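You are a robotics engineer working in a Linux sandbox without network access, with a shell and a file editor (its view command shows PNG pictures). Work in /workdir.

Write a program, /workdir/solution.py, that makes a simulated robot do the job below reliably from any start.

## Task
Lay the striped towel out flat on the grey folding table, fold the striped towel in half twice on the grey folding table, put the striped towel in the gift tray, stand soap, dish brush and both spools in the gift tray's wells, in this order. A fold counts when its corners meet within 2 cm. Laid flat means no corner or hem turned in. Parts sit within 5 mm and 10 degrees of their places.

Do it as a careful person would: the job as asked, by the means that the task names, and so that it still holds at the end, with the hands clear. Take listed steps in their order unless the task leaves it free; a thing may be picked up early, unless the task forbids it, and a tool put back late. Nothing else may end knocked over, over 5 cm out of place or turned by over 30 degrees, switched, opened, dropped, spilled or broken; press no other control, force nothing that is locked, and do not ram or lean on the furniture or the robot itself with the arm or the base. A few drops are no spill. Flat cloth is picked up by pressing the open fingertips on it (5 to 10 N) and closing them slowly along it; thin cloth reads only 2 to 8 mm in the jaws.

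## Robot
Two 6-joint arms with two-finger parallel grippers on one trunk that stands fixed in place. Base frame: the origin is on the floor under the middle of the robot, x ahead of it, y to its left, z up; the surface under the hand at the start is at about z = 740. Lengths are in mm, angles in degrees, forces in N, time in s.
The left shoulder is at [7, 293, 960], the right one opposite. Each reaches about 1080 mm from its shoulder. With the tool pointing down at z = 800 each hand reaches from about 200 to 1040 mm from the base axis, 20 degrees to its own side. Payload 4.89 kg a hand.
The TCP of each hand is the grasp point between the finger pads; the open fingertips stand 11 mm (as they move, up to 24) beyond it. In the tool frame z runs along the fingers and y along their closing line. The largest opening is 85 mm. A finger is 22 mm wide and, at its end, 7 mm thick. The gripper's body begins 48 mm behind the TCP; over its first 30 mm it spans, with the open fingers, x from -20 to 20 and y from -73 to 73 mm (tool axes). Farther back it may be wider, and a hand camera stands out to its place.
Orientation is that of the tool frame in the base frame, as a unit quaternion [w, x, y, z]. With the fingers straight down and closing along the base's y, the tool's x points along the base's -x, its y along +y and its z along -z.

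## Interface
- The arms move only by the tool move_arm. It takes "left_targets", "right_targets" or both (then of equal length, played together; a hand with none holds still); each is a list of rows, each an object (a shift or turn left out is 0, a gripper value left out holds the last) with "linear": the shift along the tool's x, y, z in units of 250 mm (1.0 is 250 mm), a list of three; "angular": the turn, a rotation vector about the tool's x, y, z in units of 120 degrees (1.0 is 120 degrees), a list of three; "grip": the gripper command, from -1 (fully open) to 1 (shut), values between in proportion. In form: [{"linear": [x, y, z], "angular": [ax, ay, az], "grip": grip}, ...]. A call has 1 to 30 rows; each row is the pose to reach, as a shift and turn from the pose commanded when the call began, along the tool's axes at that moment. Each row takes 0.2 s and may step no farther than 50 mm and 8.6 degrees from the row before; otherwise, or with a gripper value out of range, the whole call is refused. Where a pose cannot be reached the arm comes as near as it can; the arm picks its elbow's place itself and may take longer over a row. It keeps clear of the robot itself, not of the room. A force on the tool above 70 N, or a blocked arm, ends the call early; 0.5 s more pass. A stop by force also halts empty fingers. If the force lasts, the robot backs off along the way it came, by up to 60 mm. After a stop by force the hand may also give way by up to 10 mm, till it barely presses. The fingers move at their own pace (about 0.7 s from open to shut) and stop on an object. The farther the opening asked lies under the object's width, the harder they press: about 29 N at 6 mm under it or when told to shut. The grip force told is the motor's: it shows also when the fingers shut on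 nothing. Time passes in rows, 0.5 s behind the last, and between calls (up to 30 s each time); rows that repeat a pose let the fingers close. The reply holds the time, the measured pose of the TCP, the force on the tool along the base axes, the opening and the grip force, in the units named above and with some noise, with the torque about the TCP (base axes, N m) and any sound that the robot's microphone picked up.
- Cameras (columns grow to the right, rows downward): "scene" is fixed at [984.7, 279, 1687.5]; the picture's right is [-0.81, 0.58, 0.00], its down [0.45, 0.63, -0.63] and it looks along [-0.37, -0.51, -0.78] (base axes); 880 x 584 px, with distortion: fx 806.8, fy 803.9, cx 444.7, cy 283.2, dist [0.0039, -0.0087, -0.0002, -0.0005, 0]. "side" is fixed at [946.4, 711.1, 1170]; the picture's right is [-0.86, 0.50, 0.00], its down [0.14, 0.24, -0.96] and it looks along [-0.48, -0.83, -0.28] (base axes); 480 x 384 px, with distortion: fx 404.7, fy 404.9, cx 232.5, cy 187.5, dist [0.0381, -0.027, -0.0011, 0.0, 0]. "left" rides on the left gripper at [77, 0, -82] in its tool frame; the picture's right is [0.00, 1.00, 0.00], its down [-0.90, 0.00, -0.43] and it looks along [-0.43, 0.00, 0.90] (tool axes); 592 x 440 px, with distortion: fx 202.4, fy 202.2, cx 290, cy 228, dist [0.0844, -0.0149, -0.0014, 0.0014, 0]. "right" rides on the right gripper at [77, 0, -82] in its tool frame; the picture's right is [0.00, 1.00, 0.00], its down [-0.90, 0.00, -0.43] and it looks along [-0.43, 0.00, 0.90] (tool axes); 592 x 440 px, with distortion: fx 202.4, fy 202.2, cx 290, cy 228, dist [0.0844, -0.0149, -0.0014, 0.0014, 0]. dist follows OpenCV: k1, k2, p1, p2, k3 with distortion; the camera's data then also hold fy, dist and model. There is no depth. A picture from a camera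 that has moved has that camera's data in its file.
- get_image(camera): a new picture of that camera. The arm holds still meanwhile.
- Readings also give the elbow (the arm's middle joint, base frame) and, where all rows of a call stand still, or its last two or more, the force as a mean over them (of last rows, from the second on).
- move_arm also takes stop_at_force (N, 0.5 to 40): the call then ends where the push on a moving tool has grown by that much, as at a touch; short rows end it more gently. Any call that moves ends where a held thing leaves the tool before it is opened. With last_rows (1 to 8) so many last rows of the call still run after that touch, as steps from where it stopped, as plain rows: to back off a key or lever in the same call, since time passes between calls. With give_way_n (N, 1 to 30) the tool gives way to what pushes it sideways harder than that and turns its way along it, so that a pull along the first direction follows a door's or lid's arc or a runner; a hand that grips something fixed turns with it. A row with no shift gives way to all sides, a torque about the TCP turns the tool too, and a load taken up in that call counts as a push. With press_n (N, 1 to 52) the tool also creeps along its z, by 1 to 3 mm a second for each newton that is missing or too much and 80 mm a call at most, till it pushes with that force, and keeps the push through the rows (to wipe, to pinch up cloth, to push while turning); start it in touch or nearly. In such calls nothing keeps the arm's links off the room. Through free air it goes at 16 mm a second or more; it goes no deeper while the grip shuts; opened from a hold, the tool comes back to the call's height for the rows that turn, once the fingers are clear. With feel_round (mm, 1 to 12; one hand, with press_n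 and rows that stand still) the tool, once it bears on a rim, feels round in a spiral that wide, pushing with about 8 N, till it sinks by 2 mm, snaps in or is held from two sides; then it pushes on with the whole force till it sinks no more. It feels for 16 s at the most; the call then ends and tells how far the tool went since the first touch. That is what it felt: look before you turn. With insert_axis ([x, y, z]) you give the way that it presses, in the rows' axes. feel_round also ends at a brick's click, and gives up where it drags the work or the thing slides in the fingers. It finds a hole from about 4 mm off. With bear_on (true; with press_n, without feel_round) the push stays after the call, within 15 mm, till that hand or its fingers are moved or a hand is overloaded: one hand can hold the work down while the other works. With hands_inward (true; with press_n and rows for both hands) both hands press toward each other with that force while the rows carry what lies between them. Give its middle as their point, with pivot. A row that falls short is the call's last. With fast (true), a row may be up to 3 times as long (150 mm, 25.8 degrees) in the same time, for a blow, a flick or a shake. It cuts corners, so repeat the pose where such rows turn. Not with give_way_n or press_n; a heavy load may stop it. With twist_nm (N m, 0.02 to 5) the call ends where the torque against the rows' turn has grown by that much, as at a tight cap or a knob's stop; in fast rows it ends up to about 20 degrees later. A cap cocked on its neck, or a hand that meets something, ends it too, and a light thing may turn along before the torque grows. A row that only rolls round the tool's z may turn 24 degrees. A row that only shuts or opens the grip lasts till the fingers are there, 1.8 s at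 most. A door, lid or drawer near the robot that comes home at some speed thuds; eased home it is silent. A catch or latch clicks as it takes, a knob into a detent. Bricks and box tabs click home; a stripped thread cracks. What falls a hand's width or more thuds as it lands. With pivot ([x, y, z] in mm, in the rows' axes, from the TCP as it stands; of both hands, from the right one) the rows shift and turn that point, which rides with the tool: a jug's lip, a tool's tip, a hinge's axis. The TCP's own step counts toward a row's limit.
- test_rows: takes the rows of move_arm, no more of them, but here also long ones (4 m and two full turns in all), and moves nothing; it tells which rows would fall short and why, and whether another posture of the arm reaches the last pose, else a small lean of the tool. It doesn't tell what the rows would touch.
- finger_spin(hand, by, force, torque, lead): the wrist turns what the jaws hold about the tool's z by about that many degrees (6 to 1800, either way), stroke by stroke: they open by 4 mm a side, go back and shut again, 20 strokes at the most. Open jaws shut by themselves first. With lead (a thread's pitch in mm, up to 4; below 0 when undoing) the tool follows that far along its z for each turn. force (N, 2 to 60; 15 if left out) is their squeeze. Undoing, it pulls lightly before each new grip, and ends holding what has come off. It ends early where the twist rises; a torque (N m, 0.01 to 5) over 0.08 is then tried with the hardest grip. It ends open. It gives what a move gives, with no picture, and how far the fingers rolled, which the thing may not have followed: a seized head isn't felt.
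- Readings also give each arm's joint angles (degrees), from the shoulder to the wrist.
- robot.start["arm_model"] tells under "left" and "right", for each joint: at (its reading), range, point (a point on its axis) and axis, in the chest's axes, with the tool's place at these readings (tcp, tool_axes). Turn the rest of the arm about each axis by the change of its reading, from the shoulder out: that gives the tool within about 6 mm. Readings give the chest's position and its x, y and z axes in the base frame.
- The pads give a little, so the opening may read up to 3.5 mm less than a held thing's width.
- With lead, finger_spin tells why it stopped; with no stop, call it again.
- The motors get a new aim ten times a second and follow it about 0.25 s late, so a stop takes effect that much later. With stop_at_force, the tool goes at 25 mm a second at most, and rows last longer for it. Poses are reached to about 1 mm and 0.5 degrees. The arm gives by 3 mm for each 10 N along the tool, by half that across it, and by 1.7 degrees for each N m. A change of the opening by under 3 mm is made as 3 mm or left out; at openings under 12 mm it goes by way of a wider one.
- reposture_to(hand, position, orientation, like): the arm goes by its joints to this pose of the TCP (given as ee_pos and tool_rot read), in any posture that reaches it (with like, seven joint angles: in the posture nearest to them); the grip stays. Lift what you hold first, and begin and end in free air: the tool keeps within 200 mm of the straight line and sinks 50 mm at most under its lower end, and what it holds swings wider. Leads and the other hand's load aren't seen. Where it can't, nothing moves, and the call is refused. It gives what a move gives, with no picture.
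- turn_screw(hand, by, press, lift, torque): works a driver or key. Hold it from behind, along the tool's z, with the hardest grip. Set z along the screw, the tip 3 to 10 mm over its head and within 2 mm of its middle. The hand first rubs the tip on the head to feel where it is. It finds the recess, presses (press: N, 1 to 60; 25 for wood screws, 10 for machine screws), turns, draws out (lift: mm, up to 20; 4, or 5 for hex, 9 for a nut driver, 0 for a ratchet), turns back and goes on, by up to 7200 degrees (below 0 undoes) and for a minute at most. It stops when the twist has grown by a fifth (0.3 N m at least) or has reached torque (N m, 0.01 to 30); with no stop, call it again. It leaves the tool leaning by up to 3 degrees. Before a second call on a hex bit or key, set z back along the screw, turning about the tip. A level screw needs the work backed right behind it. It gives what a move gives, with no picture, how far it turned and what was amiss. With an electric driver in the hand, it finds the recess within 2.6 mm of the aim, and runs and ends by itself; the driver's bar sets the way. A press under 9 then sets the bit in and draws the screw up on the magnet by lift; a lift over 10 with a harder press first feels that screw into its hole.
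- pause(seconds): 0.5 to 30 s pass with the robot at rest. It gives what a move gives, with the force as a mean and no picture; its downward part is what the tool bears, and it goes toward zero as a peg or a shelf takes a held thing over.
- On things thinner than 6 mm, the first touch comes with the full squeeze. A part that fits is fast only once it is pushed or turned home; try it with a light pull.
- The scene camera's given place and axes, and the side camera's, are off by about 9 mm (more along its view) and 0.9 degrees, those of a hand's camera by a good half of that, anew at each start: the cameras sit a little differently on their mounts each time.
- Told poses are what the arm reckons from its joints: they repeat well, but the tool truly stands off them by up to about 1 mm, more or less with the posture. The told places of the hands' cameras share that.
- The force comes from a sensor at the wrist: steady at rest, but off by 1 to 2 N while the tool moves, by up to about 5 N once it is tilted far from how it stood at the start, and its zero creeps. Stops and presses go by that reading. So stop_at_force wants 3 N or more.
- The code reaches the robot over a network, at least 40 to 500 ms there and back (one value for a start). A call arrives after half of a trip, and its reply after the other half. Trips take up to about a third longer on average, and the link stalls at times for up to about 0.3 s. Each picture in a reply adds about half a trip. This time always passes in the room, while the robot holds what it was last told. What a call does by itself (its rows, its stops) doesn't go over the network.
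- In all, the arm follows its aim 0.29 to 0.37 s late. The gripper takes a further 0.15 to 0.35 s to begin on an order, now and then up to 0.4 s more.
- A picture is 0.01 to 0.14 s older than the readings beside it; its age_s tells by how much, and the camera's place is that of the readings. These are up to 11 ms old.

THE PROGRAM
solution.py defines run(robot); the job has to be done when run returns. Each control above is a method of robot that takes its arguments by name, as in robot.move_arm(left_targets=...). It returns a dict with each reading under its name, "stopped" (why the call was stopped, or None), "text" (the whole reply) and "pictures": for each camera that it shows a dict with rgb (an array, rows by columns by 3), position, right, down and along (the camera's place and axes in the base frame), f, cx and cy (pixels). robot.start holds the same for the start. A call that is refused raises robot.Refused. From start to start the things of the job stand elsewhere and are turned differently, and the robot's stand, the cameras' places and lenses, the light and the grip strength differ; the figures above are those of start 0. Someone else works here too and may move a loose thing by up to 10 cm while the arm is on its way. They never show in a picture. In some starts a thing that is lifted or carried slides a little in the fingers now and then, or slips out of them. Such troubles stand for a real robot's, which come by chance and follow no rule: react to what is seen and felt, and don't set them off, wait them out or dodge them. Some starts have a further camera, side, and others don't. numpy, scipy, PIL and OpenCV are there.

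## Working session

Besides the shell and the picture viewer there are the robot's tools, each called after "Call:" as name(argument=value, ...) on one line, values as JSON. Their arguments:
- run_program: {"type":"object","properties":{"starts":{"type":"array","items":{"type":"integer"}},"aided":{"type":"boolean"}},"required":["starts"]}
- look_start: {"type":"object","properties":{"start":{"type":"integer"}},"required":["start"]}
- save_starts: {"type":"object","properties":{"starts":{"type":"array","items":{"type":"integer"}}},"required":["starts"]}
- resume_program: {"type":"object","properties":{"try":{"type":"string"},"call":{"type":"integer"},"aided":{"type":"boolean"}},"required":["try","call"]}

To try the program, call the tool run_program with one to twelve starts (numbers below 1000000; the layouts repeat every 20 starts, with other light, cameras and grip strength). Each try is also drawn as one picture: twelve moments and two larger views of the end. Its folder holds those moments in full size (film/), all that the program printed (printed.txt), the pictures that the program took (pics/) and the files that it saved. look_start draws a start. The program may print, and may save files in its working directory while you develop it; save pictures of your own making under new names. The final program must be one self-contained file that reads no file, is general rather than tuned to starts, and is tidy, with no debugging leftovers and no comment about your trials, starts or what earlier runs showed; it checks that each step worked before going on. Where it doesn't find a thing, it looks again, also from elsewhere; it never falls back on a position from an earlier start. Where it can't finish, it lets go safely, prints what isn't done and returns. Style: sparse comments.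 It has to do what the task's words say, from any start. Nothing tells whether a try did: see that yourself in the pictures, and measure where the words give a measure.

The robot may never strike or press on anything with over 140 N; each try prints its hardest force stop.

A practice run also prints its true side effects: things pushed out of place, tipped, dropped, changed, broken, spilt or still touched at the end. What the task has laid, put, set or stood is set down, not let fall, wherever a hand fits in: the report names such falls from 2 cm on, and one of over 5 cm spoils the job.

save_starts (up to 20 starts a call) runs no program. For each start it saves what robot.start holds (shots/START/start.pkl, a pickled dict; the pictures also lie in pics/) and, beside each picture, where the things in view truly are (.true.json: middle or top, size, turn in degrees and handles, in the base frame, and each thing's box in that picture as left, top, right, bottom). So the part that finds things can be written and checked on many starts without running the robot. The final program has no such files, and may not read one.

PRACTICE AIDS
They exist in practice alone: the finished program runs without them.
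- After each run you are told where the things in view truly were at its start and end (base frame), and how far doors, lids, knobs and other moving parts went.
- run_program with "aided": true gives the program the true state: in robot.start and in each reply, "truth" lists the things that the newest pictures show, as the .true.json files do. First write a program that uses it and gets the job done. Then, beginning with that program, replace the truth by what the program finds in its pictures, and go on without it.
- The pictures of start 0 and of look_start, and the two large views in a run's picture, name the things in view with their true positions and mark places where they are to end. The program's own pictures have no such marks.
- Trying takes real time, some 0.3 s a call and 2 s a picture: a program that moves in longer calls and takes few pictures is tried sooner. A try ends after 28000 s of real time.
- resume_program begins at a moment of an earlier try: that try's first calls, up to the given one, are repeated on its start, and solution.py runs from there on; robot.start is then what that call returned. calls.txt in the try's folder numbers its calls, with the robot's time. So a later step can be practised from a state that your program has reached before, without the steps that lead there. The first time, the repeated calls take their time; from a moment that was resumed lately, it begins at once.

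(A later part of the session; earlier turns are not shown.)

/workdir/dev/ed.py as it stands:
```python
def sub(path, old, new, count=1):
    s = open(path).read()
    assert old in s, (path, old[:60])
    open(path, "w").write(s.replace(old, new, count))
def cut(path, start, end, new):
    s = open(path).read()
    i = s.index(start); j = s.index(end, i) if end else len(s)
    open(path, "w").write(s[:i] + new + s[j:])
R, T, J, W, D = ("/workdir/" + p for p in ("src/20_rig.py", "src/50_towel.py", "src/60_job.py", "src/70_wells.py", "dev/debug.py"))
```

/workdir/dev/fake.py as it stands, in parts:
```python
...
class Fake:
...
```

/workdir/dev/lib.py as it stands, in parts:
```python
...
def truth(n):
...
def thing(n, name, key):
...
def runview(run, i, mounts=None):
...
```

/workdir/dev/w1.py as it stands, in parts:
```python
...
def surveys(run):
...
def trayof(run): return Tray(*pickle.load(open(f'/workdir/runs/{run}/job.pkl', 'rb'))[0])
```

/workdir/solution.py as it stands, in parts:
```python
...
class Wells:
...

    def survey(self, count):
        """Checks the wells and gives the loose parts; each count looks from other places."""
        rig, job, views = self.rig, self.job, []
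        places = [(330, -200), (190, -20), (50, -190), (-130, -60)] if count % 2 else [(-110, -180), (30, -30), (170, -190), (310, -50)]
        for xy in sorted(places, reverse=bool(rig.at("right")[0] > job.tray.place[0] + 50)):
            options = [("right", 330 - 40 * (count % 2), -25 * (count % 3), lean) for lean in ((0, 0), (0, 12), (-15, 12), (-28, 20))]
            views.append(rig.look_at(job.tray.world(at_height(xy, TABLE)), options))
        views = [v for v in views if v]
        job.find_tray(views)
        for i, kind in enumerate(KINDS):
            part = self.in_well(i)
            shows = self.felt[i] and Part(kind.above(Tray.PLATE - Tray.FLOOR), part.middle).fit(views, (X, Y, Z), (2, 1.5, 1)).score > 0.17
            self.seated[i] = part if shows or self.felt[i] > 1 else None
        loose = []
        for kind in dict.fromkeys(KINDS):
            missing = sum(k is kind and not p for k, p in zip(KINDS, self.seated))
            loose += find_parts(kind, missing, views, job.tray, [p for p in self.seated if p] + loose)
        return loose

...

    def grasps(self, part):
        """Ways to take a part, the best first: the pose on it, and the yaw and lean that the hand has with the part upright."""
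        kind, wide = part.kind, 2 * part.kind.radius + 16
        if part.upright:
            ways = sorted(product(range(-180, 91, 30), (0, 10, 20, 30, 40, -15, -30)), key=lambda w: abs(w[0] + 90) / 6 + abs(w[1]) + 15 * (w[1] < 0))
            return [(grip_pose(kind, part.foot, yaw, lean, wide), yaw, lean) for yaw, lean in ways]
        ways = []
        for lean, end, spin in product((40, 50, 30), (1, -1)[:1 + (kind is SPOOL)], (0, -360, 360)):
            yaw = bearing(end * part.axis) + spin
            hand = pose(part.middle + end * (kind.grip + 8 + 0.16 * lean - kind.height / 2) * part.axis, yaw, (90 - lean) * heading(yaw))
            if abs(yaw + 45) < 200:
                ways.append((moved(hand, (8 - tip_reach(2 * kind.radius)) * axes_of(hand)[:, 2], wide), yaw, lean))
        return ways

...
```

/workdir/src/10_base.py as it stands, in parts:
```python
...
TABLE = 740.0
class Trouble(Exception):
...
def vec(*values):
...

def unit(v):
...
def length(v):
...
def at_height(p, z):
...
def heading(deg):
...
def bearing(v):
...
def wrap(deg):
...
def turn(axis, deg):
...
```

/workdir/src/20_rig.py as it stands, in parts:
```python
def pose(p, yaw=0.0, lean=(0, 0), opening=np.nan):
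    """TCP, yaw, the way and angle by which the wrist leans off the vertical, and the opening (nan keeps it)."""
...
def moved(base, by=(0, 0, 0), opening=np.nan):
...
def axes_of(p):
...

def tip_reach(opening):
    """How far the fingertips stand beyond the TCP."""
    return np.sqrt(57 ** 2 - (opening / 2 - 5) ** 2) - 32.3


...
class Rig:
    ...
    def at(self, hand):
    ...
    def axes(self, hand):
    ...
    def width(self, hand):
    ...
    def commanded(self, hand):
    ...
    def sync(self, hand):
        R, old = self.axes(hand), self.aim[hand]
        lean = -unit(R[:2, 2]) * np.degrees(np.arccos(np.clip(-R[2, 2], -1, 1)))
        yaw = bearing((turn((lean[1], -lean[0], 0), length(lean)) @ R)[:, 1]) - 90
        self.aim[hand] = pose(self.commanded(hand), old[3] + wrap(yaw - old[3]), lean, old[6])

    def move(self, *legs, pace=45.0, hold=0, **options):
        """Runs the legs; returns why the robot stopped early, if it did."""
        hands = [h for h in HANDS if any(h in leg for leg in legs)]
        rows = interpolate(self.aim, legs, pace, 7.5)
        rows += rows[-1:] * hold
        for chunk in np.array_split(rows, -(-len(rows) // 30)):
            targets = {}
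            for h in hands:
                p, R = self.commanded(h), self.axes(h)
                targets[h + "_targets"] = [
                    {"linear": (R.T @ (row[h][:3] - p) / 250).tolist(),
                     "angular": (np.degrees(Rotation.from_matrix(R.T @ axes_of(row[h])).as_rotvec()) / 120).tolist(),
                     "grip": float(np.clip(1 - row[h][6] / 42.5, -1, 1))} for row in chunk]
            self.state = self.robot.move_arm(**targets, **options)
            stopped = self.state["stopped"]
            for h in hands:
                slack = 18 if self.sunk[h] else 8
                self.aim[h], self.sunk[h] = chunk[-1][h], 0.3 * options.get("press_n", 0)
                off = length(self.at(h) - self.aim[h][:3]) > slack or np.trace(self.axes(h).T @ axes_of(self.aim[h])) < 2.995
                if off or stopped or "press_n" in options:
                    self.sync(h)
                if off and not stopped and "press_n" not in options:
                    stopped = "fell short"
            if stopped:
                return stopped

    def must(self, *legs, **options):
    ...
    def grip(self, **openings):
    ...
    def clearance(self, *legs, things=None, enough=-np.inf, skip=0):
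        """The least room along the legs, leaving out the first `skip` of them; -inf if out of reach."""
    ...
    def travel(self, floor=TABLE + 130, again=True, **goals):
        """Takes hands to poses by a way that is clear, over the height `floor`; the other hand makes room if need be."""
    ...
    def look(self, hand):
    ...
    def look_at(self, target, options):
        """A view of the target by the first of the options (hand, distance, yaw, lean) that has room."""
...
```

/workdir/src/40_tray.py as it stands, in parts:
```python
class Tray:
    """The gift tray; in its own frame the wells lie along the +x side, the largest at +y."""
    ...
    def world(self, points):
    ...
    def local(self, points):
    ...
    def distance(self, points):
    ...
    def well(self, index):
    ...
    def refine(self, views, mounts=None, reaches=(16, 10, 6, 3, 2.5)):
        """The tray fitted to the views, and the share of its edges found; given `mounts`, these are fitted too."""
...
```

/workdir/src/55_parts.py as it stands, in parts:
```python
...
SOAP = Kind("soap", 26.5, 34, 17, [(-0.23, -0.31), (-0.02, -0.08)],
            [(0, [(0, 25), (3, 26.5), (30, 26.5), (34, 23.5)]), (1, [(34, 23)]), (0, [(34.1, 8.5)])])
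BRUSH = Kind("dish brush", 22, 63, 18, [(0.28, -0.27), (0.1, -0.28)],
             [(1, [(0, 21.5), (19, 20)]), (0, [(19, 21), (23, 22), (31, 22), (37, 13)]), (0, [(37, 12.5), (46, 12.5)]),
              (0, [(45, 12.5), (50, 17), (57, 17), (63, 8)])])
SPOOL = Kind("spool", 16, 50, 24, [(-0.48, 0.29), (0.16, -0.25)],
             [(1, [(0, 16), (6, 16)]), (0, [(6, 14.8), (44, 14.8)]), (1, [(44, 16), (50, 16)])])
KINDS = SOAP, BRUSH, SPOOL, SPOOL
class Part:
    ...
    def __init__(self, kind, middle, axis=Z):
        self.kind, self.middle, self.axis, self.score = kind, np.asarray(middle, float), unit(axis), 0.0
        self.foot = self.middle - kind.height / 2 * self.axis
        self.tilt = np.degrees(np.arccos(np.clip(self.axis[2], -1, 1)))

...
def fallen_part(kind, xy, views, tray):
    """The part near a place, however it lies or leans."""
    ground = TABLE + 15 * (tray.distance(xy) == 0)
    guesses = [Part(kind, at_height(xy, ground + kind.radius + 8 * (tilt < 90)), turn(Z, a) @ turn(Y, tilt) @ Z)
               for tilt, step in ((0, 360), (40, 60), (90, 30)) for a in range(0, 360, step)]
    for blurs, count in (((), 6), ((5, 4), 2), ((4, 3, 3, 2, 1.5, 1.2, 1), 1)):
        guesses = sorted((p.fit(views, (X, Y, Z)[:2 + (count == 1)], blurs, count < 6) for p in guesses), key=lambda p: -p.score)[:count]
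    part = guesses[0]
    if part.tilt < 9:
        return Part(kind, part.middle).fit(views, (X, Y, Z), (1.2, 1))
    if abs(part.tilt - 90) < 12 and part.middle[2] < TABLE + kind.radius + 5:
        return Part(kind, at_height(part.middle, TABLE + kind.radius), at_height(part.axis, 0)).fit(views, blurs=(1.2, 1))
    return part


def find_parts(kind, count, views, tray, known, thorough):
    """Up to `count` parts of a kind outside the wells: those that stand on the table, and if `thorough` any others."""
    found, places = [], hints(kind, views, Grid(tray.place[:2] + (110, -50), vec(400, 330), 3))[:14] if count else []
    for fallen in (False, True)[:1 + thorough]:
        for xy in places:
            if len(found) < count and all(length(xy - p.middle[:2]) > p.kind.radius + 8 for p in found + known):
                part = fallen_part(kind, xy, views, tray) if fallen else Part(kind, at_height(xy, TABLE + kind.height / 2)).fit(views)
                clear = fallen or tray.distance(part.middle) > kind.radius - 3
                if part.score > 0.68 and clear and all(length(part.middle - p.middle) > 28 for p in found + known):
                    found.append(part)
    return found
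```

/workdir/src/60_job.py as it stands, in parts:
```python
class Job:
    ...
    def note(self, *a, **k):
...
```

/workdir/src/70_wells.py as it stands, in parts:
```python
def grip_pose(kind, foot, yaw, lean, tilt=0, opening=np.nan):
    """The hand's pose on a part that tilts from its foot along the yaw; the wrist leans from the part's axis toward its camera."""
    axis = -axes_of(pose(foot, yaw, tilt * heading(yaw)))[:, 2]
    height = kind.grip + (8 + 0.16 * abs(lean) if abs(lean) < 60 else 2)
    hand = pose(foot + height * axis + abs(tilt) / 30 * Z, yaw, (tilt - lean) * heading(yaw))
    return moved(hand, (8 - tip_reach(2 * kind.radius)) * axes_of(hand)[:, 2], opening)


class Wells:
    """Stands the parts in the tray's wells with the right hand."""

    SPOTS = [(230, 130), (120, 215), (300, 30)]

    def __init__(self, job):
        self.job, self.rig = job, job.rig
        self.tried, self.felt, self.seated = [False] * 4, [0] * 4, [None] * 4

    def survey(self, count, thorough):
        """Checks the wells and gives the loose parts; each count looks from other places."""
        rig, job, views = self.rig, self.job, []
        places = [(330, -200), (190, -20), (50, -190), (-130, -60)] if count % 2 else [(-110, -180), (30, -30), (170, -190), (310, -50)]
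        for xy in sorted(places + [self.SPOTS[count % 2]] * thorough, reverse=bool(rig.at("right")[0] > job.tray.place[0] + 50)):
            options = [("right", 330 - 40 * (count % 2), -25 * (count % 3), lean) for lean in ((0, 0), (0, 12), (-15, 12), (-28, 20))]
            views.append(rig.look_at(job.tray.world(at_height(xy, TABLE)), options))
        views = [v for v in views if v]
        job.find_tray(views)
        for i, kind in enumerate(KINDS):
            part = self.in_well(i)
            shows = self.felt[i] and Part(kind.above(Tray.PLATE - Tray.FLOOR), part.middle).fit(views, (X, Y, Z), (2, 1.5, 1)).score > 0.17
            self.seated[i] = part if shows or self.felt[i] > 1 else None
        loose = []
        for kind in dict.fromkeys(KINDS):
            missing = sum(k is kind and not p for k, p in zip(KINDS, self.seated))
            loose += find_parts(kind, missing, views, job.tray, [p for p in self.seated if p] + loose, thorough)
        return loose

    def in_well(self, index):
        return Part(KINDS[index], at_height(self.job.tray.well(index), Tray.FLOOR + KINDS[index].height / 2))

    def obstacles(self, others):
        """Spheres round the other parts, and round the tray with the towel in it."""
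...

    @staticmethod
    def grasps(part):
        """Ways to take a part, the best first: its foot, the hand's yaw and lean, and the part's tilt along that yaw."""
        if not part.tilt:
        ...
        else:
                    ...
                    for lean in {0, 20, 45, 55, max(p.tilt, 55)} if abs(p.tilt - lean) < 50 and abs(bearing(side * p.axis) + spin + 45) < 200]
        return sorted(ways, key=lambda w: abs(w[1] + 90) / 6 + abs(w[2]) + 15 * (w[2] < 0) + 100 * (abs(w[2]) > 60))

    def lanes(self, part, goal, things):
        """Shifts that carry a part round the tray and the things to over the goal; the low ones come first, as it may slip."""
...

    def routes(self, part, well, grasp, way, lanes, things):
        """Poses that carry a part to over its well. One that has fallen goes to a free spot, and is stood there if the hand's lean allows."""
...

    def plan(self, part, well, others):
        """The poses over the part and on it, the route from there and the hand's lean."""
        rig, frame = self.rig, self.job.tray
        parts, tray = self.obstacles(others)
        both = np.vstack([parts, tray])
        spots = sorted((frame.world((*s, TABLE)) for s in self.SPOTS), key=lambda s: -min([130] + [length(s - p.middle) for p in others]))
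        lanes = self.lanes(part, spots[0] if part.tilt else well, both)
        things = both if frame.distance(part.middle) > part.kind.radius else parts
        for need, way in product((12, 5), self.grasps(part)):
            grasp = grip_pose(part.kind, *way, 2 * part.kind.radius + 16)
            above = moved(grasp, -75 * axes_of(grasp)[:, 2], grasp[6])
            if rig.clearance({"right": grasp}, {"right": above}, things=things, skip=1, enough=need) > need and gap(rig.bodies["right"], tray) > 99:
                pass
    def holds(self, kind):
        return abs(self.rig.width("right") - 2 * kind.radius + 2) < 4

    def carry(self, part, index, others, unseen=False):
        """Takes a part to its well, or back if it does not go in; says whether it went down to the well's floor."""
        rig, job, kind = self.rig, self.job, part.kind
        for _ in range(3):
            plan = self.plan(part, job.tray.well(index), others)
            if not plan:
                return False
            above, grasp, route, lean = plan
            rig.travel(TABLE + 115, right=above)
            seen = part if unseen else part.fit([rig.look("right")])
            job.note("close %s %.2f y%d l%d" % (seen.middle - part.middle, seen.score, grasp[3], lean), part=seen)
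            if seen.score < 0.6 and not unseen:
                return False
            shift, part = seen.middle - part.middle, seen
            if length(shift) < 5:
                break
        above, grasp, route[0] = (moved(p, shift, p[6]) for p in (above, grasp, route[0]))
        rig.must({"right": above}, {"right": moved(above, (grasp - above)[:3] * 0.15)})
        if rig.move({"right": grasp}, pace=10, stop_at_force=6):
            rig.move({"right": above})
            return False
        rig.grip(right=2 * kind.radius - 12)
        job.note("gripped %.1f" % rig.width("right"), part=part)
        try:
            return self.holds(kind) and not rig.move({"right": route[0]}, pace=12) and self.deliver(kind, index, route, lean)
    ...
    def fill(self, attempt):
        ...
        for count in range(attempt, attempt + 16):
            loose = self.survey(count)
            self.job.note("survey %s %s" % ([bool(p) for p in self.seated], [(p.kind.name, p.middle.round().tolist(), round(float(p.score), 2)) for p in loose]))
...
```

```bash
cd /workdir; python3 - <<'E'
exec(open('/workdir/dev/ed.py').read())
cut(W,"    def plan(self, part, well, others):",None,'''    def plan(self, part, well, others):
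        """The poses over the part and on it, the route from there and the hand's lean."""
        rig, kind = self.rig, part.kind
        parts, tray = self.obstacles(others)
        both = np.vstack([parts, tray])
        spot = max((self.job.tray.world((*s, TABLE)) for s in self.SPOTS), key=lambda s: min([130] + [length(s - p.middle) for p in others]))
        lanes = self.lanes(part, spot if part.tilt else well, both)
        for (need, things), way in product(((12, both), (5, both), (5, parts)), self.grasps(part)):
            grasp = grip_pose(kind, *way, 2 * kind.radius + 16)
            above = moved(grasp, -75 * axes_of(grasp)[:, 2], grasp[6])
            if rig.clearance({"right": grasp}, {"right": above}, things=things, skip=1, enough=need) > need:
                for route in self.routes(part, well, grasp, way, lanes, parts):
                    if rig.clearance(*({"right": p} for p in (grasp, *route)), things=things, skip=1, enough=5) > 5:
                        return above, grasp, route, way[2]

    def holds(self, kind):
        return abs(self.rig.width("right") - 2 * kind.radius + 2) < 4

    def carry(self, part, index, others, unseen):
        """Takes a part to its well, or back if it does not go in; says whether it went down to the well's floor."""
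        rig, job, kind = self.rig, self.job, part.kind
        for _ in range(3):
            plan = self.plan(part, job.tray.well(index), others)
            if not plan:
                job.note("no plan", part=part)
                return False
            above, grasp, route, lean = plan
            rig.travel(TABLE + 115, right=above)
            seen = part if unseen else part.fit([rig.look("right")])
            job.note("close %s %.2f y%d l%d t%d z%d" % (seen.middle - part.middle, seen.score, grasp[3], lean, part.tilt, route[0][2] - grasp[2]), part=seen)
            if seen.score < 0.55 and not unseen:
                return False
            shift, part = seen.middle - part.middle, seen
            if length(shift) < 5:
                break
        above, grasp, route[0] = (moved(p, shift, p[6]) for p in (above, grasp, route[0]))
        rig.must({"right": above}, {"right": moved(above, (grasp - above)[:3] * 0.15)})
        if rig.move({"right": grasp}, pace=10, stop_at_force=6):
            rig.move({"right": above})
            return False
        rig.grip(right=2 * kind.radius - 12)
        job.note("gripped %.1f" % rig.width("right"), part=part)
        seated = False
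        try:
            carried = self.holds(kind) and not (rig.move({"right": route[0]}, pace=12) or rig.move(*({"right": p} for p in route[1:]), pace=20, hold=1))
            seated = carried and not part.tilt and self.holds(kind) and self.insert(kind, index, route, lean)
        finally:
            self.release(kind, not seated)
        return seated

    def insert(self, kind, index, route, lean):
        rig, job = self.rig, self.job
        tray, fit = job.tray.refine([rig.look("right")], reaches=(6, 4, 2.5, 2))
        job.note("hover %s %.2f" % (tray.place - job.tray.place, fit), kind=kind, foot=rig.at("right") - grip_pose(kind, 0 * Z, route[-1][3], lean)[:3])
        if fit > 0.35 and length(tray.place - job.tray.place) < 8:
            job.tray = tray
        seat = grip_pose(kind, at_height(job.tray.well(index), Tray.FLOOR), route[-1][3], lean)
        self.tried[index] = True
        rig.must({"right": moved(seat, (route[-1][2] - seat[2]) * Z)}, hold=1)
        rig.move({"right": moved(seat, -3 * Z)}, pace=3, stop_at_force=4)
        job.note("down %s" % (rig.at("right") - seat[:3]))
        if rig.at("right")[2] > seat[2] + 4:
            rig.move({"right": moved(rig.aim["right"])}, hold=2, press_n=8, feel_round=5, insert_axis=(-rig.axes("right")[2]).tolist())
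            job.note("felt %s %s" % (rig.at("right") - seat[:3], rig.state["text"].split("chest axes")[1][60:400]))
        if rig.at("right")[2] > seat[2] + 4 and self.holds(kind):
            rig.move(*({"right": p} for p in route[::-1]), pace=15)
            return False
        return self.holds(kind)

    def release(self, kind, lower):
        """Sets down a part that is still held, then opens and lifts the hand."""
        rig = self.rig
        if lower and self.holds(kind):
            rig.move({"right": moved(rig.aim["right"], (TABLE + 20 - rig.aim["right"][2]) * Z)}, pace=3, stop_at_force=4)
        rig.grip(right=2 * kind.radius + 10)
        rig.move({"right": moved(rig.aim["right"], 25 * Z)}, {"right": moved(rig.aim["right"], 80 * Z)}, pace=15)

    def fill(self, attempt):
        self.stalls = attempt
        for count in range(attempt, attempt + 16):
            loose = self.survey(count, self.stalls > 0)
            self.job.note("survey %s %s" % ([bool(p) for p in self.seated], [(p.kind.name, p.middle.round().tolist(), round(float(p.tilt)), round(float(p.score), 2)) for p in loose]))
            if all(self.seated):
                return
            index = next(i for i in (0, 1, 3, 2) if not self.seated[i])
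            parts = sorted((p for p in loose if p.kind is KINDS[index]), key=lambda p: -p.middle[0])
            # A part that shows nowhere else may be stuck in its well.
            unseen = not parts and self.tried[index] and self.stalls % 3 == 2
            part = self.in_well(index) if unseen else parts[self.stalls // 3 % len(parts)] if parts else None
            done = bool(part) and self.carry(part, index, [p for p in self.seated + loose if p and p is not part], unseen)
            self.felt[index] += done and (unseen or not self.felt[index])
            self.stalls = 0 if done else self.stalls + 1
        raise Trouble("not all parts could be stood in their wells")


''')
sub(W,'''    @staticmethod
    def grasps(part):
        """Ways to take a part, the best first: its foot, the hand's yaw and lean, and the part's tilt along that yaw."""''','''    def grasps(self, part):
        """Ways to take a part: its foot, the hand's yaw and lean, and the part's tilt along that yaw. Their order changes after failures."""''')
sub(W,'''        return sorted(ways, key=lambda w: abs(w[1] + 90) / 6 + abs(w[2]) + 15 * (w[2] < 0) + 100 * (abs(w[2]) > 60))''',
'''        chance = np.random.default_rng(self.stalls)
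        return sorted(ways, key=lambda w: abs(w[1] + 90) / 6 + abs(w[2]) + 15 * (w[2] < 0) + 30 * (abs(w[2]) > 60) + 10 * max(self.stalls - 2, 0) * chance.random())''')
sub(W,'''self.seated = [False] * 4, [0] * 4, [None] * 4''','''self.seated, self.stalls = [False] * 4, [0] * 4, [None] * 4, 0''')
sub(W,"def survey(self, count, thorough):","def survey(self, count):")
sub(W,"rig, job, views = self.rig, self.job, []","rig, job, views, thorough = self.rig, self.job, [], self.stalls > 0")
sub(W,"self.survey(count, self.stalls > 0)","self.survey(count)")
E
cat > /tmp/e.py <<'E'
exec(open('/workdir/dev/w1.py').read())
K={'round soap':SOAP,'dish brush':BRUSH,'yarn spool':SPOOL}
for run,ks in (('081_start227',(3,4,5,6)),('081_start225',(6,7)),('081_start229',(12,13)),('081_start233',(3,4)),('081_start232',(0,1,3,5)),('081_start230',(9,10)),('081_start231',(9,10))):
  for k in ks:
    vs=[runview(run,i) for i in surveys(run)[k]]; tray=trayof(run)
    T={tuple(o['centre']):o for v in vs for o in v.truth if o['name'] in K}
    seated=[Part(K[o['name']],o['centre']) for o in T.values() if tray.distance(o['centre'])==0]
    t=time.time(); loose=[]
    for kind in (SOAP,BRUSH,SPOOL):
        loose+=find_parts(kind,1+(kind is SPOOL)-sum(p.kind is kind for p in seated),vs,tray,seated+loose,True)
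    out=[]
    for p in loose:
        o=min(T.values(),key=lambda o:length(o['centre']-p.middle)); out.append('%s %s t%.0f/%d %.2f'%(p.kind.name[:4],(o['centre']-p.middle).round(),p.tilt,o.get('tilt',0),p.score))
    print(run[9:],k,'%.1fs'%(time.time()-t),len(seated)+len(loose),*out,sep=' | ')
E
python3 /tmp/e.py
```

```text
227 | 3 | 1.8s | 4 | soap [-1.  1.  2.] t38/38 0.76 | dish [-0.  1. -0.] t0/0 0.89 | spoo [-0.  1.  0.] t0/0 0.97 | spoo [-0.  0.  0.] t0/0 0.98
227 | 4 | 1.5s | 4 | soap [-1.  2.  2.] t38/38 0.75 | dish [-1.  1. -0.] t0/0 0.87 | spoo [-1.  1.  0.] t0/0 0.98 | spoo [-1.  0.  0.] t0/0 0.94
227 | 5 | 1.7s | 4 | soap [-1.  2.  2.] t38/38 0.73 | dish [-1.  1. -0.] t0/0 0.88 | spoo [-0.  1.  0.] t0/0 0.96 | spoo [-1.  1.  0.] t0/0 0.95
227 | 6 | 3.8s | 3 | dish [-0. -1. -0.] t0/0 0.84 | spoo [-1.  1.  0.] t0/0 0.96 | spoo [-1.  0.  0.] t0/0 0.93
225 | 6 | 1.5s | 4 | spoo [-1. -0.  0.] t90/90 0.97
225 | 7 | 1.4s | 4 | spoo [-1. -1.  0.] t90/90 0.96
229 | 12 | 1.8s | 4 | spoo [0. 1. 0.] t90/90 0.97
229 | 13 | 1.9s | 4 | spoo [-1. 11.  1.] t46/90 0.72
233 | 3 | 2.2s | 4 | dish [2. 0. 0.] t90/90 0.93 | spoo [ 1. -0.  0.] t0/0 0.97 | spoo [ 1. -0.  0.] t0/0 0.96
233 | 4 | 2.6s | 4 | dish [ 2. -0.  0.] t90/90 0.96 | spoo [ 1. -1.  0.] t0/0 0.97 | spoo [-0. -0.  0.] t0/0 0.97
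232 | 0 | 0.5s | 4 | soap [0. 1. 0.] t0/0 0.94 | dish [ 1.  1. -0.] t0/0 0.89 | spoo [ 1. -0.  0.] t0/0 0.96 | spoo [1. 0. 0.] t0/0 0.95
232 | 1 | 13.5s | 3 | soap [1. 1. 0.] t0/0 0.80 | spoo [1. 1. 0.] t0/0 0.90 | spoo [1. 0. 0.] t0/0 0.91
232 | 3 | 15.0s | 3 | soap [1. 1. 0.] t0/0 0.83 | spoo [ 1. -0.  0.] t0/0 0.94 | spoo [0. 1. 0.] t0/0 0.95
232 | 5 | 0.5s | 4 | soap [1. 1. 0.] t0/0 0.86 | dish [ 2. -0. -0.] t0/0 0.88 | spoo [1. 0. 0.] t0/0 0.95 | spoo [1. 1. 0.] t0/0 0.95
230 | 9 | 1.4s | 4 | spoo [ 1. -1.  0.] t90/90 0.98
230 | 10 | 1.8s | 4 | spoo [1. 7. 2.] t56/90 0.78
231 | 9 | 1.1s | 4 | spoo [-1. 15.  8.] t38/90 0.74
231 | 10 | 8.7s | 3
```

```bash
cd /workdir; python3 - <<'E'
exec(open('/workdir/dev/ed.py').read())
P='/workdir/src/55_parts.py'
cut(P,"    for blurs, count in (((), 6)","    part = guesses[0]",'''    for ways, blurs, turns, count in (((X, Y), (5, 4), False, 5), ((X, Y), (4, 3, 3), True, 2), ((X, Y, Z), (3, 3, 2, 1.5, 1.2, 1), True, 1)):
        guesses = sorted((p.fit(views, ways, blurs, turns) for p in guesses), key=lambda p: -p.score)[:count]
''')
sub(P,'''    for fallen in (False, True)[:1 + thorough]:
        for xy in places:
''','''    for fallen in (False, True)[:1 + thorough]:
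        for xy in [xy for xy in places if all(length(xy - p.middle[:2]) > p.kind.radius + 8 for p in found + known)][:5 if fallen else 14]:
''')
sub(P,"vec(400, 330), 3))[:14] if","vec(400, 330), 3)) if")
sub(W,'''        rig, job, kind = self.rig, self.job, part.kind
        for _ in range(3):
''','''        rig, job, kind = self.rig, self.job, part.kind
        if part.tilt:
            views = [rig.look_at(part.middle, [("right", far, yaw, lean) for far in (200, 260) for yaw in (-60, 0, -120)]) for lean in ((-25, 5), (0, 25), (20, 10), (0, 0))]
            part = fallen_part(kind, part.middle[:2], [v for v in views if v], job.tray)
            job.note("closer t%.0f %.2f" % (part.tilt, part.score), part=part)
            if part.score < 0.6:
                return False
        for _ in range(3):
''')
E
python3 /tmp/e.py | cut -c1-100
cat > /tmp/f.py <<'E'
exec(open('/workdir/dev/w1.py').read()); exec(open('/workdir/dev/fake.py').read())
K={'round soap':SOAP,'dish brush':BRUSH,'yarn spool':SPOOL}
rng=np.random.default_rng(int(sys.argv[1])); mode=sys.argv[2]
for n in range(20):
    job=Job(Fake(n)); rig=job.rig; tb=thing(n,'grey folding table','top')[0] if thing(n,'grey folding table','top') else None
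    c=[np.array(t['centre']) for t in truth(n) if t['name']=='gift tray' and 'centre' in t][0]
    job.tray=Tray(c[0],c[1],0); rig.wall=c[1]+365-695; job.edge=c[0]+146-350; rig.back=job.edge+690
    rig.must(rig.HOME)
    parts=[Part(K[t['name']],t['centre']) for t in truth(n) if t['name'] in K]; w=Wells(job); seated=[]; out=[]
    for index in (0,1,3,2):
        P=sorted((p for p in parts if p.kind is KINDS[index]),key=lambda p:-p.middle[0])
        if not P: out.append('?'); continue
        p=q=P[0]; parts.remove(p); t=time.time(); txt=''
        if mode=='lie':
            q=Part(p.kind,at_height(p.middle if rng.random()<0.5 else job.tray.world((rng.uniform(165,200),rng.uniform(-150,80),0)),TABLE+p.kind.radius),at_height(heading(rng.uniform(0,360)),0))
        for k in range(3):
            r=w.plan(q,job.tray.well(index),parts+seated)
            if not r: txt+='NONE %s'%job.tray.local(q.middle).round(); break
            txt+='y%d l%d z%d n%d>y%d '%(r[1][3],r[3],r[2][0][2]-r[1][2],len(r[2]),r[2][-1][3])
            if not q.tilt: break
            spot=max((job.tray.world((*s,TABLE)) for s in w.SPOTS),key=lambda s:min([130]+[length(s-p.middle) for p in parts+seated]))
            q=Part(p.kind,spot+p.kind.height/2*Z) if abs(r[3])<60 else Part(p.kind,spot+p.kind.radius*Z,at_height(np.sign(r[3])*heading(r[2][-1][3]),0))
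        out.append(txt+'%.0fs'%(time.time()-t)); seated.append(w.in_well(index))
    print(n,*out,sep='| ')
E
python3 /tmp/f.py 0 up
```

```text
227 | 3 | 2.7s | 4 | soap [-1.  1.  2.] t38/38 0.76 | dish [-0.  1. -0.] t0/0 0.89 | spoo [-0.  1.  
227 | 4 | 2.2s | 4 | soap [-1.  2.  2.] t38/38 0.75 | dish [-1.  1. -0.] t0/0 0.87 | spoo [-1.  1.  
227 | 5 | 2.3s | 4 | soap [-1.  2.  2.] t38/38 0.73 | dish [-1.  1. -0.] t0/0 0.88 | spoo [-0.  1.  
227 | 6 | 2.8s | 4 | soap [-1.  1.  1.] t38/38 0.78 | dish [-0. -1. -0.] t0/0 0.84 | spoo [-1.  1.  
225 | 6 | 2.4s | 4 | spoo [-1. -0.  0.] t90/90 0.97
225 | 7 | 2.3s | 4 | spoo [-1. -0.  0.] t90/90 0.96
229 | 12 | 3.0s | 4 | spoo [0. 1. 0.] t90/90 0.98
229 | 13 | 3.3s | 4 | spoo [0. 1. 0.] t90/90 0.98
233 | 3 | 3.2s | 4 | dish [2. 0. 0.] t90/90 0.93 | spoo [ 1. -0.  0.] t0/0 0.97 | spoo [ 1. -0.  0.]
233 | 4 | 3.7s | 4 | dish [ 2. -0.  0.] t90/90 0.96 | spoo [ 1. -1.  0.] t0/0 0.97 | spoo [-0. -0.  
232 | 0 | 0.6s | 4 | soap [0. 1. 0.] t0/0 0.94 | dish [ 1.  1. -0.] t0/0 0.89 | spoo [ 1. -0.  0.] t
232 | 1 | 9.0s | 3 | soap [1. 1. 0.] t0/0 0.80 | spoo [1. 1. 0.] t0/0 0.90 | spoo [1. 0. 0.] t0/0 0.
232 | 3 | 10.6s | 3 | soap [1. 1. 0.] t0/0 0.83 | spoo [ 1. -0.  0.] t0/0 0.94 | spoo [0. 1. 0.] t0/
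232 | 5 | 0.5s | 4 | soap [1. 1. 0.] t0/0 0.86 | dish [ 2. -0. -0.] t0/0 0.88 | spoo [1. 0. 0.] t0/0
230 | 9 | 2.4s | 4 | spoo [ 1. -1.  0.] t90/90 0.98
230 | 10 | 2.9s | 4 | spoo [ 1. -1.  0.] t90/90 0.98
231 | 9 | 1.6s | 4 | spoo [-1. 17. 15.] t46/90 0.82
231 | 10 | 2.5s | 4 | spoo [-0. -2.  0.] t90/90 0.97
0| y0 l0 z85 n4>y-90 y0 l0 z13 n4>y-90 y0 l0 z13 n4>y-90 0s| NONE [ 303. -171.]0s| y0 l0 z13 n4>y-90 y0 l0 z13 n4>y-90 y0 l0 z13 n4>y-90 0s| NONE [ 125. -228.]0s
1| y0 l0 z13 n4>y-90 y0 l0 z13 n4>y-90 y0 l0 z13 n4>y-90 0s| NONE [ 105. -227.]0s| NONE [ -24. -217.]0s| NONE [ -82. -256.]0s
2| NONE [ 207. -256.]0s| NONE [  59. -274.]0s| y0 l0 z13 n4>y-90 y0 l0 z13 n4>y-90 y0 l0 z13 n4>y-90 0s| y0 l0 z85 n4>y-90 y0 l0 z13 n4>y-90 y0 l0 z13 n4>y-90 0s
3| NONE [ 167. -196.]0s| NONE [ -56. -227.]0s| NONE [  86. -225.]0s| NONE [-135. -221.]0s
4| NONE [ 219. -167.]0s| NONE [ 123. -239.]0s| NONE [ -33. -232.]0s| y0 l0 z85 n4>y-90 y0 l0 z13 n4>y-90 y0 l0 z13 n4>y-90 1s
5| NONE [ 230. -173.]0s| y0 l20 z86 n4>y-90 y0 l0 z13 n4>y-90 y0 l0 z13 n4>y-90 1s| NONE [ 158. -166.]0s| NONE [ -75. -283.]0s
6| NONE [ 143. -262.]0s| NONE [  15. -233.]0s| NONE [-117. -254.]0s| y0 l0 z85 n4>y-90 y0 l0 z13 n4>y-90 y0 l0 z13 n4>y-90 1s
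7| NONE [ 106. -275.]0s| NONE [   4. -252.]0s| y0 l0 z13 n4>y-90 y0 l0 z13 n4>y-90 y0 l0 z13 n4>y-90 0s| y0 l0 z13 n5>y-90 y0 l0 z13 n4>y-90 y0 l0 z13 n4>y-90 0s
8| NONE [ 108. -199.]0s| NONE [  33. -226.]0s| NONE [ -55. -245.]0s| y0 l0 z85 n4>y-90 y0 l0 z13 n4>y-90 y0 l0 z13 n4>y-90 1s
9| NONE [ 268. -210.]0s| NONE [ 182. -210.]0s| NONE [  29. -195.]0s| y0 l20 z85 n4>y-90 y0 l0 z13 n4>y-90 y0 l0 z13 n4>y-90 1s
10| NONE [  79. -193.]0s| NONE [  -8. -189.]0s| y0 l0 z13 n4>y-90 y0 l0 z13 n4>y-90 y0 l0 z13 n4>y-90 0s| y0 l0 z85 n4>y-90 y0 l0 z13 n4>y-90 y0 l0 z13 n4>y-90 1s
11| NONE [ 194. -212.]0s| NONE [ -24. -270.]0s| y0 l20 z85 n4>y-90 y0 l0 z13 n4>y-90 y0 l0 z13 n4>y-90 1s| y0 l0 z85 n4>y-90 y0 l0 z13 n4>y-90 y0 l0 z13 n4>y-90 1s
12| NONE [ 153. -200.]0s| y0 l0 z86 n4>y-90 y0 l0 z13 n4>y-90 y0 l0 z13 n4>y-90 1s| NONE [ 267. -229.]0s| NONE [ -67. -238.]0s
13| y0 l0 z13 n4>y-90 y0 l0 z13 n4>y-90 y0 l0 z13 n4>y-90 0s| y0 l0 z14 n4>y-90 y0 l0 z13 n4>y-90 y0 l0 z13 n4>y-90 0s| NONE [ 137. -223.]0s| y0 l45 z39 n5>y-90 y0 l0 z13 n4>y-90 y0 l0 z13 n4>y-90 0s
14| NONE [ 118. -204.]0s| y0 l0 z14 n4>y-90 y0 l0 z13 n4>y-90 y0 l0 z13 n4>y-90 0s| NONE [  32. -204.]0s| NONE [ -48. -245.]0s
15| NONE [ -30. -265.]1s| y0 l0 z14 n4>y-90 y0 l0 z13 n4>y-90 y0 l0 z13 n4>y-90 0s| y0 l0 z13 n4>y-90 y0 l0 z13 n4>y-90 y0 l0 z13 n4>y-90 0s| y0 l20 z85 n5>y-90 y0 l0 z13 n4>y-90 y0 l0 z13 n4>y-90 0s
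16| NONE [ 283. -226.]0s| y0 l0 z86 n4>y-90 y0 l0 z13 n4>y-90 y0 l0 z13 n4>y-90 1s| y0 l0 z13 n4>y-90 y0 l0 z13 n4>y-90 y0 l0 z13 n4>y-90 0s| NONE [  73. -217.]0s
17| NONE [ 261. -212.]0s| y0 l0 z86 n4>y-90 y0 l0 z13 n4>y-90 y0 l0 z13 n4>y-90 1s| y0 l20 z39 n4>y-90 y0 l0 z13 n4>y-90 y0 l0 z13 n4>y-90 0s| NONE [-108. -272.]0s
18| NONE [  18. -270.]0s| y0 l0 z86 n4>y-90 y0 l0 z13 n4>y-90 y0 l0 z13 n4>y-90 1s| NONE [ 170. -219.]0s| y0 l0 z85 n4>y-90 y0 l0 z13 n4>y-90 y0 l0 z13 n4>y-90 1s
19| y0 l0 z13 n4>y-90 y0 l0 z13 n4>y-90 y0 l0 z13 n4>y-90 0s| NONE [ -61. -273.]0s| y0 l20 z13 n5>y-90 y0 l0 z13 n4>y-90 y0 l0 z13 n4>y-90 0s| y0 l0 z13 n5>y-90 y0 l0 z13 n4>y-90 y0 l0 z13 n4>y-90 0s
```

```bash
cd /workdir; python3 - <<'E'
exec(open('/workdir/dev/ed.py').read())
P='/workdir/src/55_parts.py'; B='/workdir/src/10_base.py'
sub(P,"self.tilt = np.degrees(np.arccos(np.clip(self.axis[2], -1, 1)))","self.tilt = round(np.degrees(np.arccos(np.clip(self.axis[2], -1, 1))))")
sub(B,'''def tip_reach(''','''def pose_of(p, R, near, opening=np.nan):
    """The pose with the tool axes R whose yaw is closest to `near`."""
    lean = -unit(R[:2, 2]) * np.degrees(np.arccos(np.clip(-R[2, 2], -1, 1)))
    yaw = bearing((turn((lean[1], -lean[0], 0), length(lean)) @ R)[:, 1]) - 90
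    return pose(p, near + wrap(yaw - near), lean, opening)


def tip_reach(''')
cut(R,"        R, old = self.axes(hand), self.aim[hand]\n","    def move(",'''        self.aim[hand] = pose_of(self.commanded(hand), self.axes(hand), self.aim[hand][3], self.aim[hand][6])

''')
cut(W,"def grip_pose(","class Wells",'''def grip_pose(kind, foot, yaw, lean, axis=Z, opening=np.nan):
    """The hand's pose on a part; the wrist leans from the part's axis toward its camera, so the pads stay along that axis."""
    R = turn(np.cross(Z, axis), np.degrees(np.arccos(axis[2]))) @ axes_of(pose(foot, yaw, lean * heading(yaw + 180)))
    pad = foot + (kind.grip + (8 + 0.16 * abs(lean) if abs(lean) < 60 else 2)) * axis + 3 * (1 - axis[2]) * Z
    return pose_of(pad + (8 - tip_reach(2 * kind.radius)) * R[:, 2], R, yaw, opening)


''')
cut(W,"    def grasps(self, part):","    def lanes(",'''    def grasps(self, part):
        """Ways to take a part, as the hand's pose, its yaw and lean on the part and the part's axis. Failures shuffle their order."""
        kind, ways, chance = part.kind, [], np.random.default_rng(self.stalls)
        yaws = bearing(part.axis) % 15 + np.arange(-240, 150, 15) if part.tilt else range(-180, 91, 30)
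        leans = (0, 10, 20, 30, 40, -15, -30) + (50, -45, 70, -70, 90, -90) * (part.tilt > 30)
        for axis, yaw, lean in product([part.axis, -part.axis][:1 + (kind is SPOOL and part.tilt > 60)], yaws, leans):
            hand = grip_pose(kind, part.middle - kind.height / 2 * axis, yaw, lean, axis, 2 * kind.radius + 16)
            lowest = hand[2] - np.abs(axes_of(hand)[2]) @ (11, hand[6] / 2 + 7, tip_reach(hand[6]))
            if length(hand[4:6]) < 51 and lowest > TABLE + 2:
                cost = abs(yaw + 90) / 6 + abs(lean) / (1 + part.tilt / 20) + 15 * (lean < 0) + 30 * (abs(lean) > 60) + abs(axes_of(hand)[2, 1]) * 40
                ways.append((cost + 10 * max(self.stalls - 2, 0) * chance.random(), hand, yaw, lean, axis))
        return [way[1:] for way in sorted(ways, key=lambda way: way[0])]

''')
cut(W,"    def routes(self","    def plan(",'''    def routes(self, part, well, way, lanes, things):
        """Poses that carry a part to over its well. One that has fallen goes to a free spot, and is stood there if the hand's lean allows."""
        kind, (grasp, yaw, lean, axis) = part.kind, way
        for shifts, end in product(lanes, (-90, -60, -120, -30, -150, 0, 90)):
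            if part.tilt:
                foot = at_height(part.middle + shifts[-1], TABLE + 12)
                last = grip_pose(kind, foot, end, lean)
                if abs(lean) > 60:
                    last = grip_pose(kind, foot + kind.radius * Z, wrap(yaw + end - bearing(axis) + 45) - 45, lean, at_height(heading(end), 0))
                yield [moved(grasp, shift) for shift in shifts] + [moved(last, 45 * Z), last]
            elif self.rig.clearance({"right": grip_pose(kind, at_height(well, Tray.FLOOR), end, lean, Z, 2 * kind.radius + 10)}, things=things, skip=1) > 10:
                yield [grip_pose(kind, part.foot + shift, a, lean) for shift, a in zip(shifts, np.linspace(yaw, end, len(shifts)))]

''')
sub(W,'''            grasp = grip_pose(kind, *way, 2 * kind.radius + 16)
''','''            grasp = way[0]
''')
sub(W,"self.routes(part, well, grasp, way, lanes, parts)","self.routes(part, well, way, lanes, parts)")
sub(W,"        rig, kind = self.rig, part.kind\n        parts, tray","        rig = self.rig\n        parts, tray")
E
sed -i 's/at_height(np.sign(r\[3\])\*heading(r\[2\]\[-1\]\[3\]),0)/at_height(heading(-90),0)/' /tmp/f.py
python3 /tmp/f.py 0 up; python3 /tmp/f.py 0 lie
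```

```text
0| y-90 l0 z85 n5>y-90 0s| y-90 l10 z14 n5>y-90 0s| y-90 l0 z13 n5>y-90 0s| y-90 l20 z13 n5>y-90 0s
1| y-90 l0 z13 n5>y-90 0s| y-90 l20 z14 n5>y-90 0s| y-90 l20 z13 n5>y-90 0s| y-90 l20 z13 n5>y-90 0s
2| y-90 l30 z13 n5>y-90 0s| y-90 l30 z14 n5>y-90 0s| y-90 l0 z13 n5>y-90 0s| y-90 l0 z85 n5>y-90 0s
3| y-90 l20 z13 n5>y-90 0s| y-90 l20 z14 n7>y-90 0s| y-90 l20 z13 n5>y-90 0s| y-90 l20 z13 n5>y-90 0s
4| y-90 l10 z13 n5>y-90 0s| y-90 l20 z14 n5>y-90 0s| y-90 l20 z13 n5>y-90 0s| y-90 l10 z13 n5>y-90 0s
5| y-90 l10 z13 n5>y-90 0s| y-90 l10 z40 n5>y-90 0s| y-90 l10 z13 n5>y-90 0s| y-90 l30 z13 n5>y-90 0s
6| y-90 l30 z13 n5>y-90 0s| y-90 l20 z14 n5>y-90 0s| y-90 l20 z13 n5>y-90 0s| y-90 l0 z85 n5>y-90 0s
7| y-90 l30 z13 n6>y-90 0s| y-90 l20 z14 n5>y-90 0s| y-90 l0 z13 n5>y-90 0s| y-90 l0 z13 n5>y-90 0s
8| y-90 l20 z13 n6>y-90 0s| y-90 l20 z14 n5>y-90 0s| y-90 l20 z13 n5>y-90 0s| y-90 l0 z85 n5>y-90 0s
9| y-90 l20 z13 n5>y-90 0s| y-90 l20 z14 n5>y-90 0s| y-90 l10 z13 n5>y-90 0s| y-90 l20 z13 n5>y-90 0s
10| y-90 l10 z39 n5>y-90 0s| y-90 l10 z40 n5>y-90 0s| y-90 l10 z13 n5>y-90 0s| y-90 l0 z85 n5>y-90 0s
11| y-90 l20 z13 n5>y-90 0s| y-90 l30 z14 n5>y-90 0s| y-90 l10 z13 n5>y-90 0s| y-90 l0 z85 n5>y-90 0s
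12| y-90 l10 z13 n5>y-90 0s| y-90 l0 z86 n5>y-90 1s| y-90 l20 z13 n5>y-90 0s| y-90 l20 z13 n5>y-90 0s
13| y-90 l0 z13 n5>y-90 0s| y-90 l10 z14 n5>y-90 0s| y-90 l20 z13 n5>y-90 0s| y-90 l10 z13 n5>y-90 0s
14| y-90 l20 z85 n5>y-90 1s| y-90 l0 z14 n5>y-90 0s| y-90 l10 z13 n5>y-90 0s| y-90 l20 z13 n5>y-90 0s
15| y-90 l30 z85 n5>y-90 1s| y-90 l0 z14 n5>y-90 0s| y-90 l0 z13 n5>y-90 0s| y-90 l10 z13 n6>y-90 0s
16| y-90 l20 z13 n6>y-90 0s| y-90 l0 z86 n5>y-90 1s| y-90 l0 z13 n5>y-90 0s| y-90 l20 z13 n5>y-90 0s
17| y-90 l20 z13 n5>y-90 0s| y-90 l0 z86 n5>y-90 1s| y-90 l10 z13 n5>y-90 0s| y-90 l20 z13 n5>y-90 0s
18| y-90 l30 z13 n6>y-90 0s| y-90 l0 z86 n5>y-90 1s| y-90 l20 z13 n5>y-90 0s| y-90 l0 z85 n5>y-90 1s
19| y-90 l0 z13 n5>y-90 0s| y-90 l20 z14 n5>y-90 0s| y-90 l10 z13 n5>y-90 0s| y-90 l0 z13 n5>y-90 0s
0| y5 l90 z11 n4>y-90 y-90 l45 z11 n4>y-90 y-90 l0 z13 n5>y-90 1s| y-97 l90 z11 n4>y-90 y-90 l45 z11 n4>y-90 y-90 l0 z13 n5>y-90 0s| y0 l90 z11 n4>y-90 y-90 l45 z11 n4>y-90 y-90 l0 z13 n5>y-90 0s| y-116 l-55 z11 n4>y-90 y-90 l0 z13 n5>y-90 1s
1| y-27 l-55 z11 n4>y-90 y-90 l0 z13 n5>y-90 0s| NONE [ 105. -227.]6s| y-41 l90 z11 n4>y-90 y-90 l45 z11 n4>y-90 y-90 l0 z13 n5>y-90 0s| y-125 l90 z11 n4>y-90 y-90 l45 z11 n4>y-90 y-90 l0 z13 n5>y-90 0s
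2| y-100 l90 z11 n4>y-90 y-90 l45 z11 n4>y-90 y-90 l0 z13 n5>y-90 0s| y-39 l90 z11 n4>y-90 y-90 l45 z11 n4>y-90 y-90 l0 z13 n5>y-90 0s| y-64 l90 z11 n4>y-90 y-90 l45 z11 n4>y-90 y-90 l0 z13 n5>y-90 0s| y-39 l90 z11 n4>y-90 y-90 l45 z11 n4>y-90 y-90 l0 z13 n5>y-90 0s
3| NONE [ 167. -196.]0s| NONE [ -56. -227.]1s| y-158 l90 z11 n4>y-90 y-90 l45 z11 n4>y-60 y-90 l0 z13 n5>y-90 0s| NONE [-135. -221.]4s
4| NONE [ 219. -167.]0s| NONE [ 123. -239.]0s| y71 l55 z11 n5>y-90 y-90 l0 z13 n5>y-90 0s| y-151 l90 z83 n4>y-90 y-90 l45 z11 n4>y-90 y-90 l0 z13 n5>y-90 6s
5| NONE [ 230. -173.]0s| NONE [  -9. -179.]0s| NONE [ 158. -166.]2s| y-16 l90 z11 n4>y-90 y-90 l45 z11 n4>y-90 y-90 l0 z13 n5>y-90 0s
6| NONE [ 143. -262.]0s| y-14 l-90 z11 n4>y-90 y-90 l45 z11 n4>y-90 y-90 l0 z13 n5>y-90 0s| y-77 l-45 z11 n4>y-90 y-90 l0 z13 n5>y-90 0s| y-95 l-45 z37 n5>y-90 y-90 l0 z13 n5>y-90 0s
7| y-97 l90 z11 n4>y-90 y-90 l45 z11 n4>y-90 y-90 l0 z13 n5>y-90 0s| y-49 l90 z11 n4>y-90 y-90 l45 z11 n4>y-90 y-90 l0 z13 n5>y-90 0s| y-9 l-55 z37 n4>y-90 y-90 l0 z13 n5>y-90 0s| y-96 l-45 z11 n4>y-90 y-90 l0 z13 n5>y-90 0s
8| y14 l-55 z11 n4>y-90 y-90 l0 z13 n5>y-90 1s| NONE [  33. -226.]0s| y83 l55 z11 n5>y-60 y-90 l0 z13 n5>y-90 1s| y5 l90 z11 n4>y-90 y-90 l45 z11 n4>y-90 y-90 l0 z13 n5>y-90 0s
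9| y23 l90 z11 n4>y-90 y-90 l45 z11 n4>y-90 y-90 l0 z13 n5>y-90 0s| y-25 l-55 z11 n4>y-90 y-90 l0 z13 n5>y-90 0s| y-92 l-55 z11 n4>y-90 y-90 l0 z13 n5>y-90 0s| y103 l45 z11 n4>y-90 y-90 l0 z13 n5>y-90 0s
10| y-158 l45 z11 n4>y-60 y-90 l0 z13 n5>y-90 0s| y-31 l-55 z83 n4>y-90 y-90 l0 z13 n5>y-90 1s| y-47 l-55 z11 n4>y-90 y-90 l0 z13 n5>y-90 0s| y-127 l90 z11 n4>y-90 y-90 l45 z11 n4>y-60 y-90 l0 z13 n5>y-90 0s
11| NONE [ 194. -212.]0s| NONE [ -24. -270.]0s| y-61 l-55 z37 n5>y-90 y-90 l0 z13 n5>y-90 1s| y-48 l90 z83 n4>y-90 y-90 l45 z11 n4>y-90 y-90 l0 z13 n5>y-90 1s
12| NONE [ 153. -200.]0s| y-107 l90 z11 n5>y-90 y-90 l45 z11 n4>y-90 y-90 l0 z13 n5>y-90 0s| y-158 l90 z11 n4>y-90 y-90 l45 z11 n4>y-90 y-90 l0 z13 n5>y-90 0s| y-25 l-55 z37 n5>y-90 y-90 l0 z13 n5>y-90 1s
13| y-8 l90 z11 n4>y-90 y-90 l45 z11 n4>y-90 y-90 l0 z13 n5>y-90 0s| y-49 l90 z11 n4>y-90 y-90 l45 z11 n4>y-90 y-90 l0 z13 n5>y-90 0s| y-1 l90 z11 n4>y-90 y-90 l45 z11 n4>y-90 y-90 l0 z13 n5>y-90 0s| y65 l55 z11 n5>y-90 y-90 l0 z13 n5>y-90 0s
14| y-14 l90 z83 n4>y-90 y-90 l90 z11 n4>y-90 y-90 l90 z11 n4>y-90 1s| y-91 l-45 z11 n4>y-90 y-90 l0 z13 n5>y-90 0s| y-118 l-55 z11 n5>y-90 y-90 l0 z13 n5>y-90 0s| y-32 l90 z11 n4>y-90 y-90 l45 z11 n4>y-90 y-90 l0 z13 n5>y-90 0s
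15| y9 l-55 z11 n4>y-90 y-90 l0 z13 n5>y-90 1s| y-154 l55 z11 n4>y-90 y-90 l0 z13 n5>y-90 0s| y-81 l-45 z11 n4>y-90 y-90 l0 z13 n5>y-90 0s| y-112 l-55 z11 n4>y-90 y-90 l0 z13 n5>y-90 1s
16| y-143 l45 z11 n4>y-90 y-90 l0 z13 n5>y-90 0s| y-92 l90 z11 n4>y-90 y-90 l45 z11 n4>y-90 y-90 l0 z13 n5>y-90 0s| y-40 l-55 z11 n4>y-90 y-90 l0 z13 n5>y-90 0s| NONE [  73. -217.]0s
17| y-37 l-45 z11 n4>y-90 y-90 l0 z13 n5>y-90 0s| y-84 l55 z11 n4>y-90 y-90 l0 z13 n5>y-90 0s| y-154 l90 z11 n4>y-90 y-90 l45 z11 n4>y-90 y-90 l0 z13 n5>y-90 1s| y-121 l90 z11 n4>y-90 y-90 l45 z11 n4>y-90 y-90 l0 z13 n5>y-90 1s
18| y-14 l-55 z11 n4>y-90 y-90 l0 z13 n5>y-90 0s| y-151 l90 z11 n4>y-90 y-90 l45 z11 n4>y-90 y-90 l0 z13 n5>y-90 0s| y-69 l-55 z11 n4>y-90 y-90 l0 z13 n5>y-90 0s| y-4 l90 z83 n4>y-90 y-90 l45 z11 n4>y-90 y-90 l0 z13 n5>y-90 1s
19| y-13 l90 z11 n4>y-90 y-90 l45 z11 n4>y-90 y-90 l0 z13 n5>y-90 0s| y-142 l55 z11 n4>y-90 y-90 l0 z13 n5>y-90 0s| y120 l45 z11 n4>y-90 y-90 l0 z13 n5>y-90 0s| y-62 l90 z11 n5>y-90 y-90 l45 z11 n4>y-90 y-90 l0 z13 n5>y-90 0sTraceback (most recent call last):
  File "<stdin>", line 4, in <module>
  File "<string>", line 3, in sub
AssertionError: ('/workdir/src/10_base.py', 'def tip_reach(')
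```

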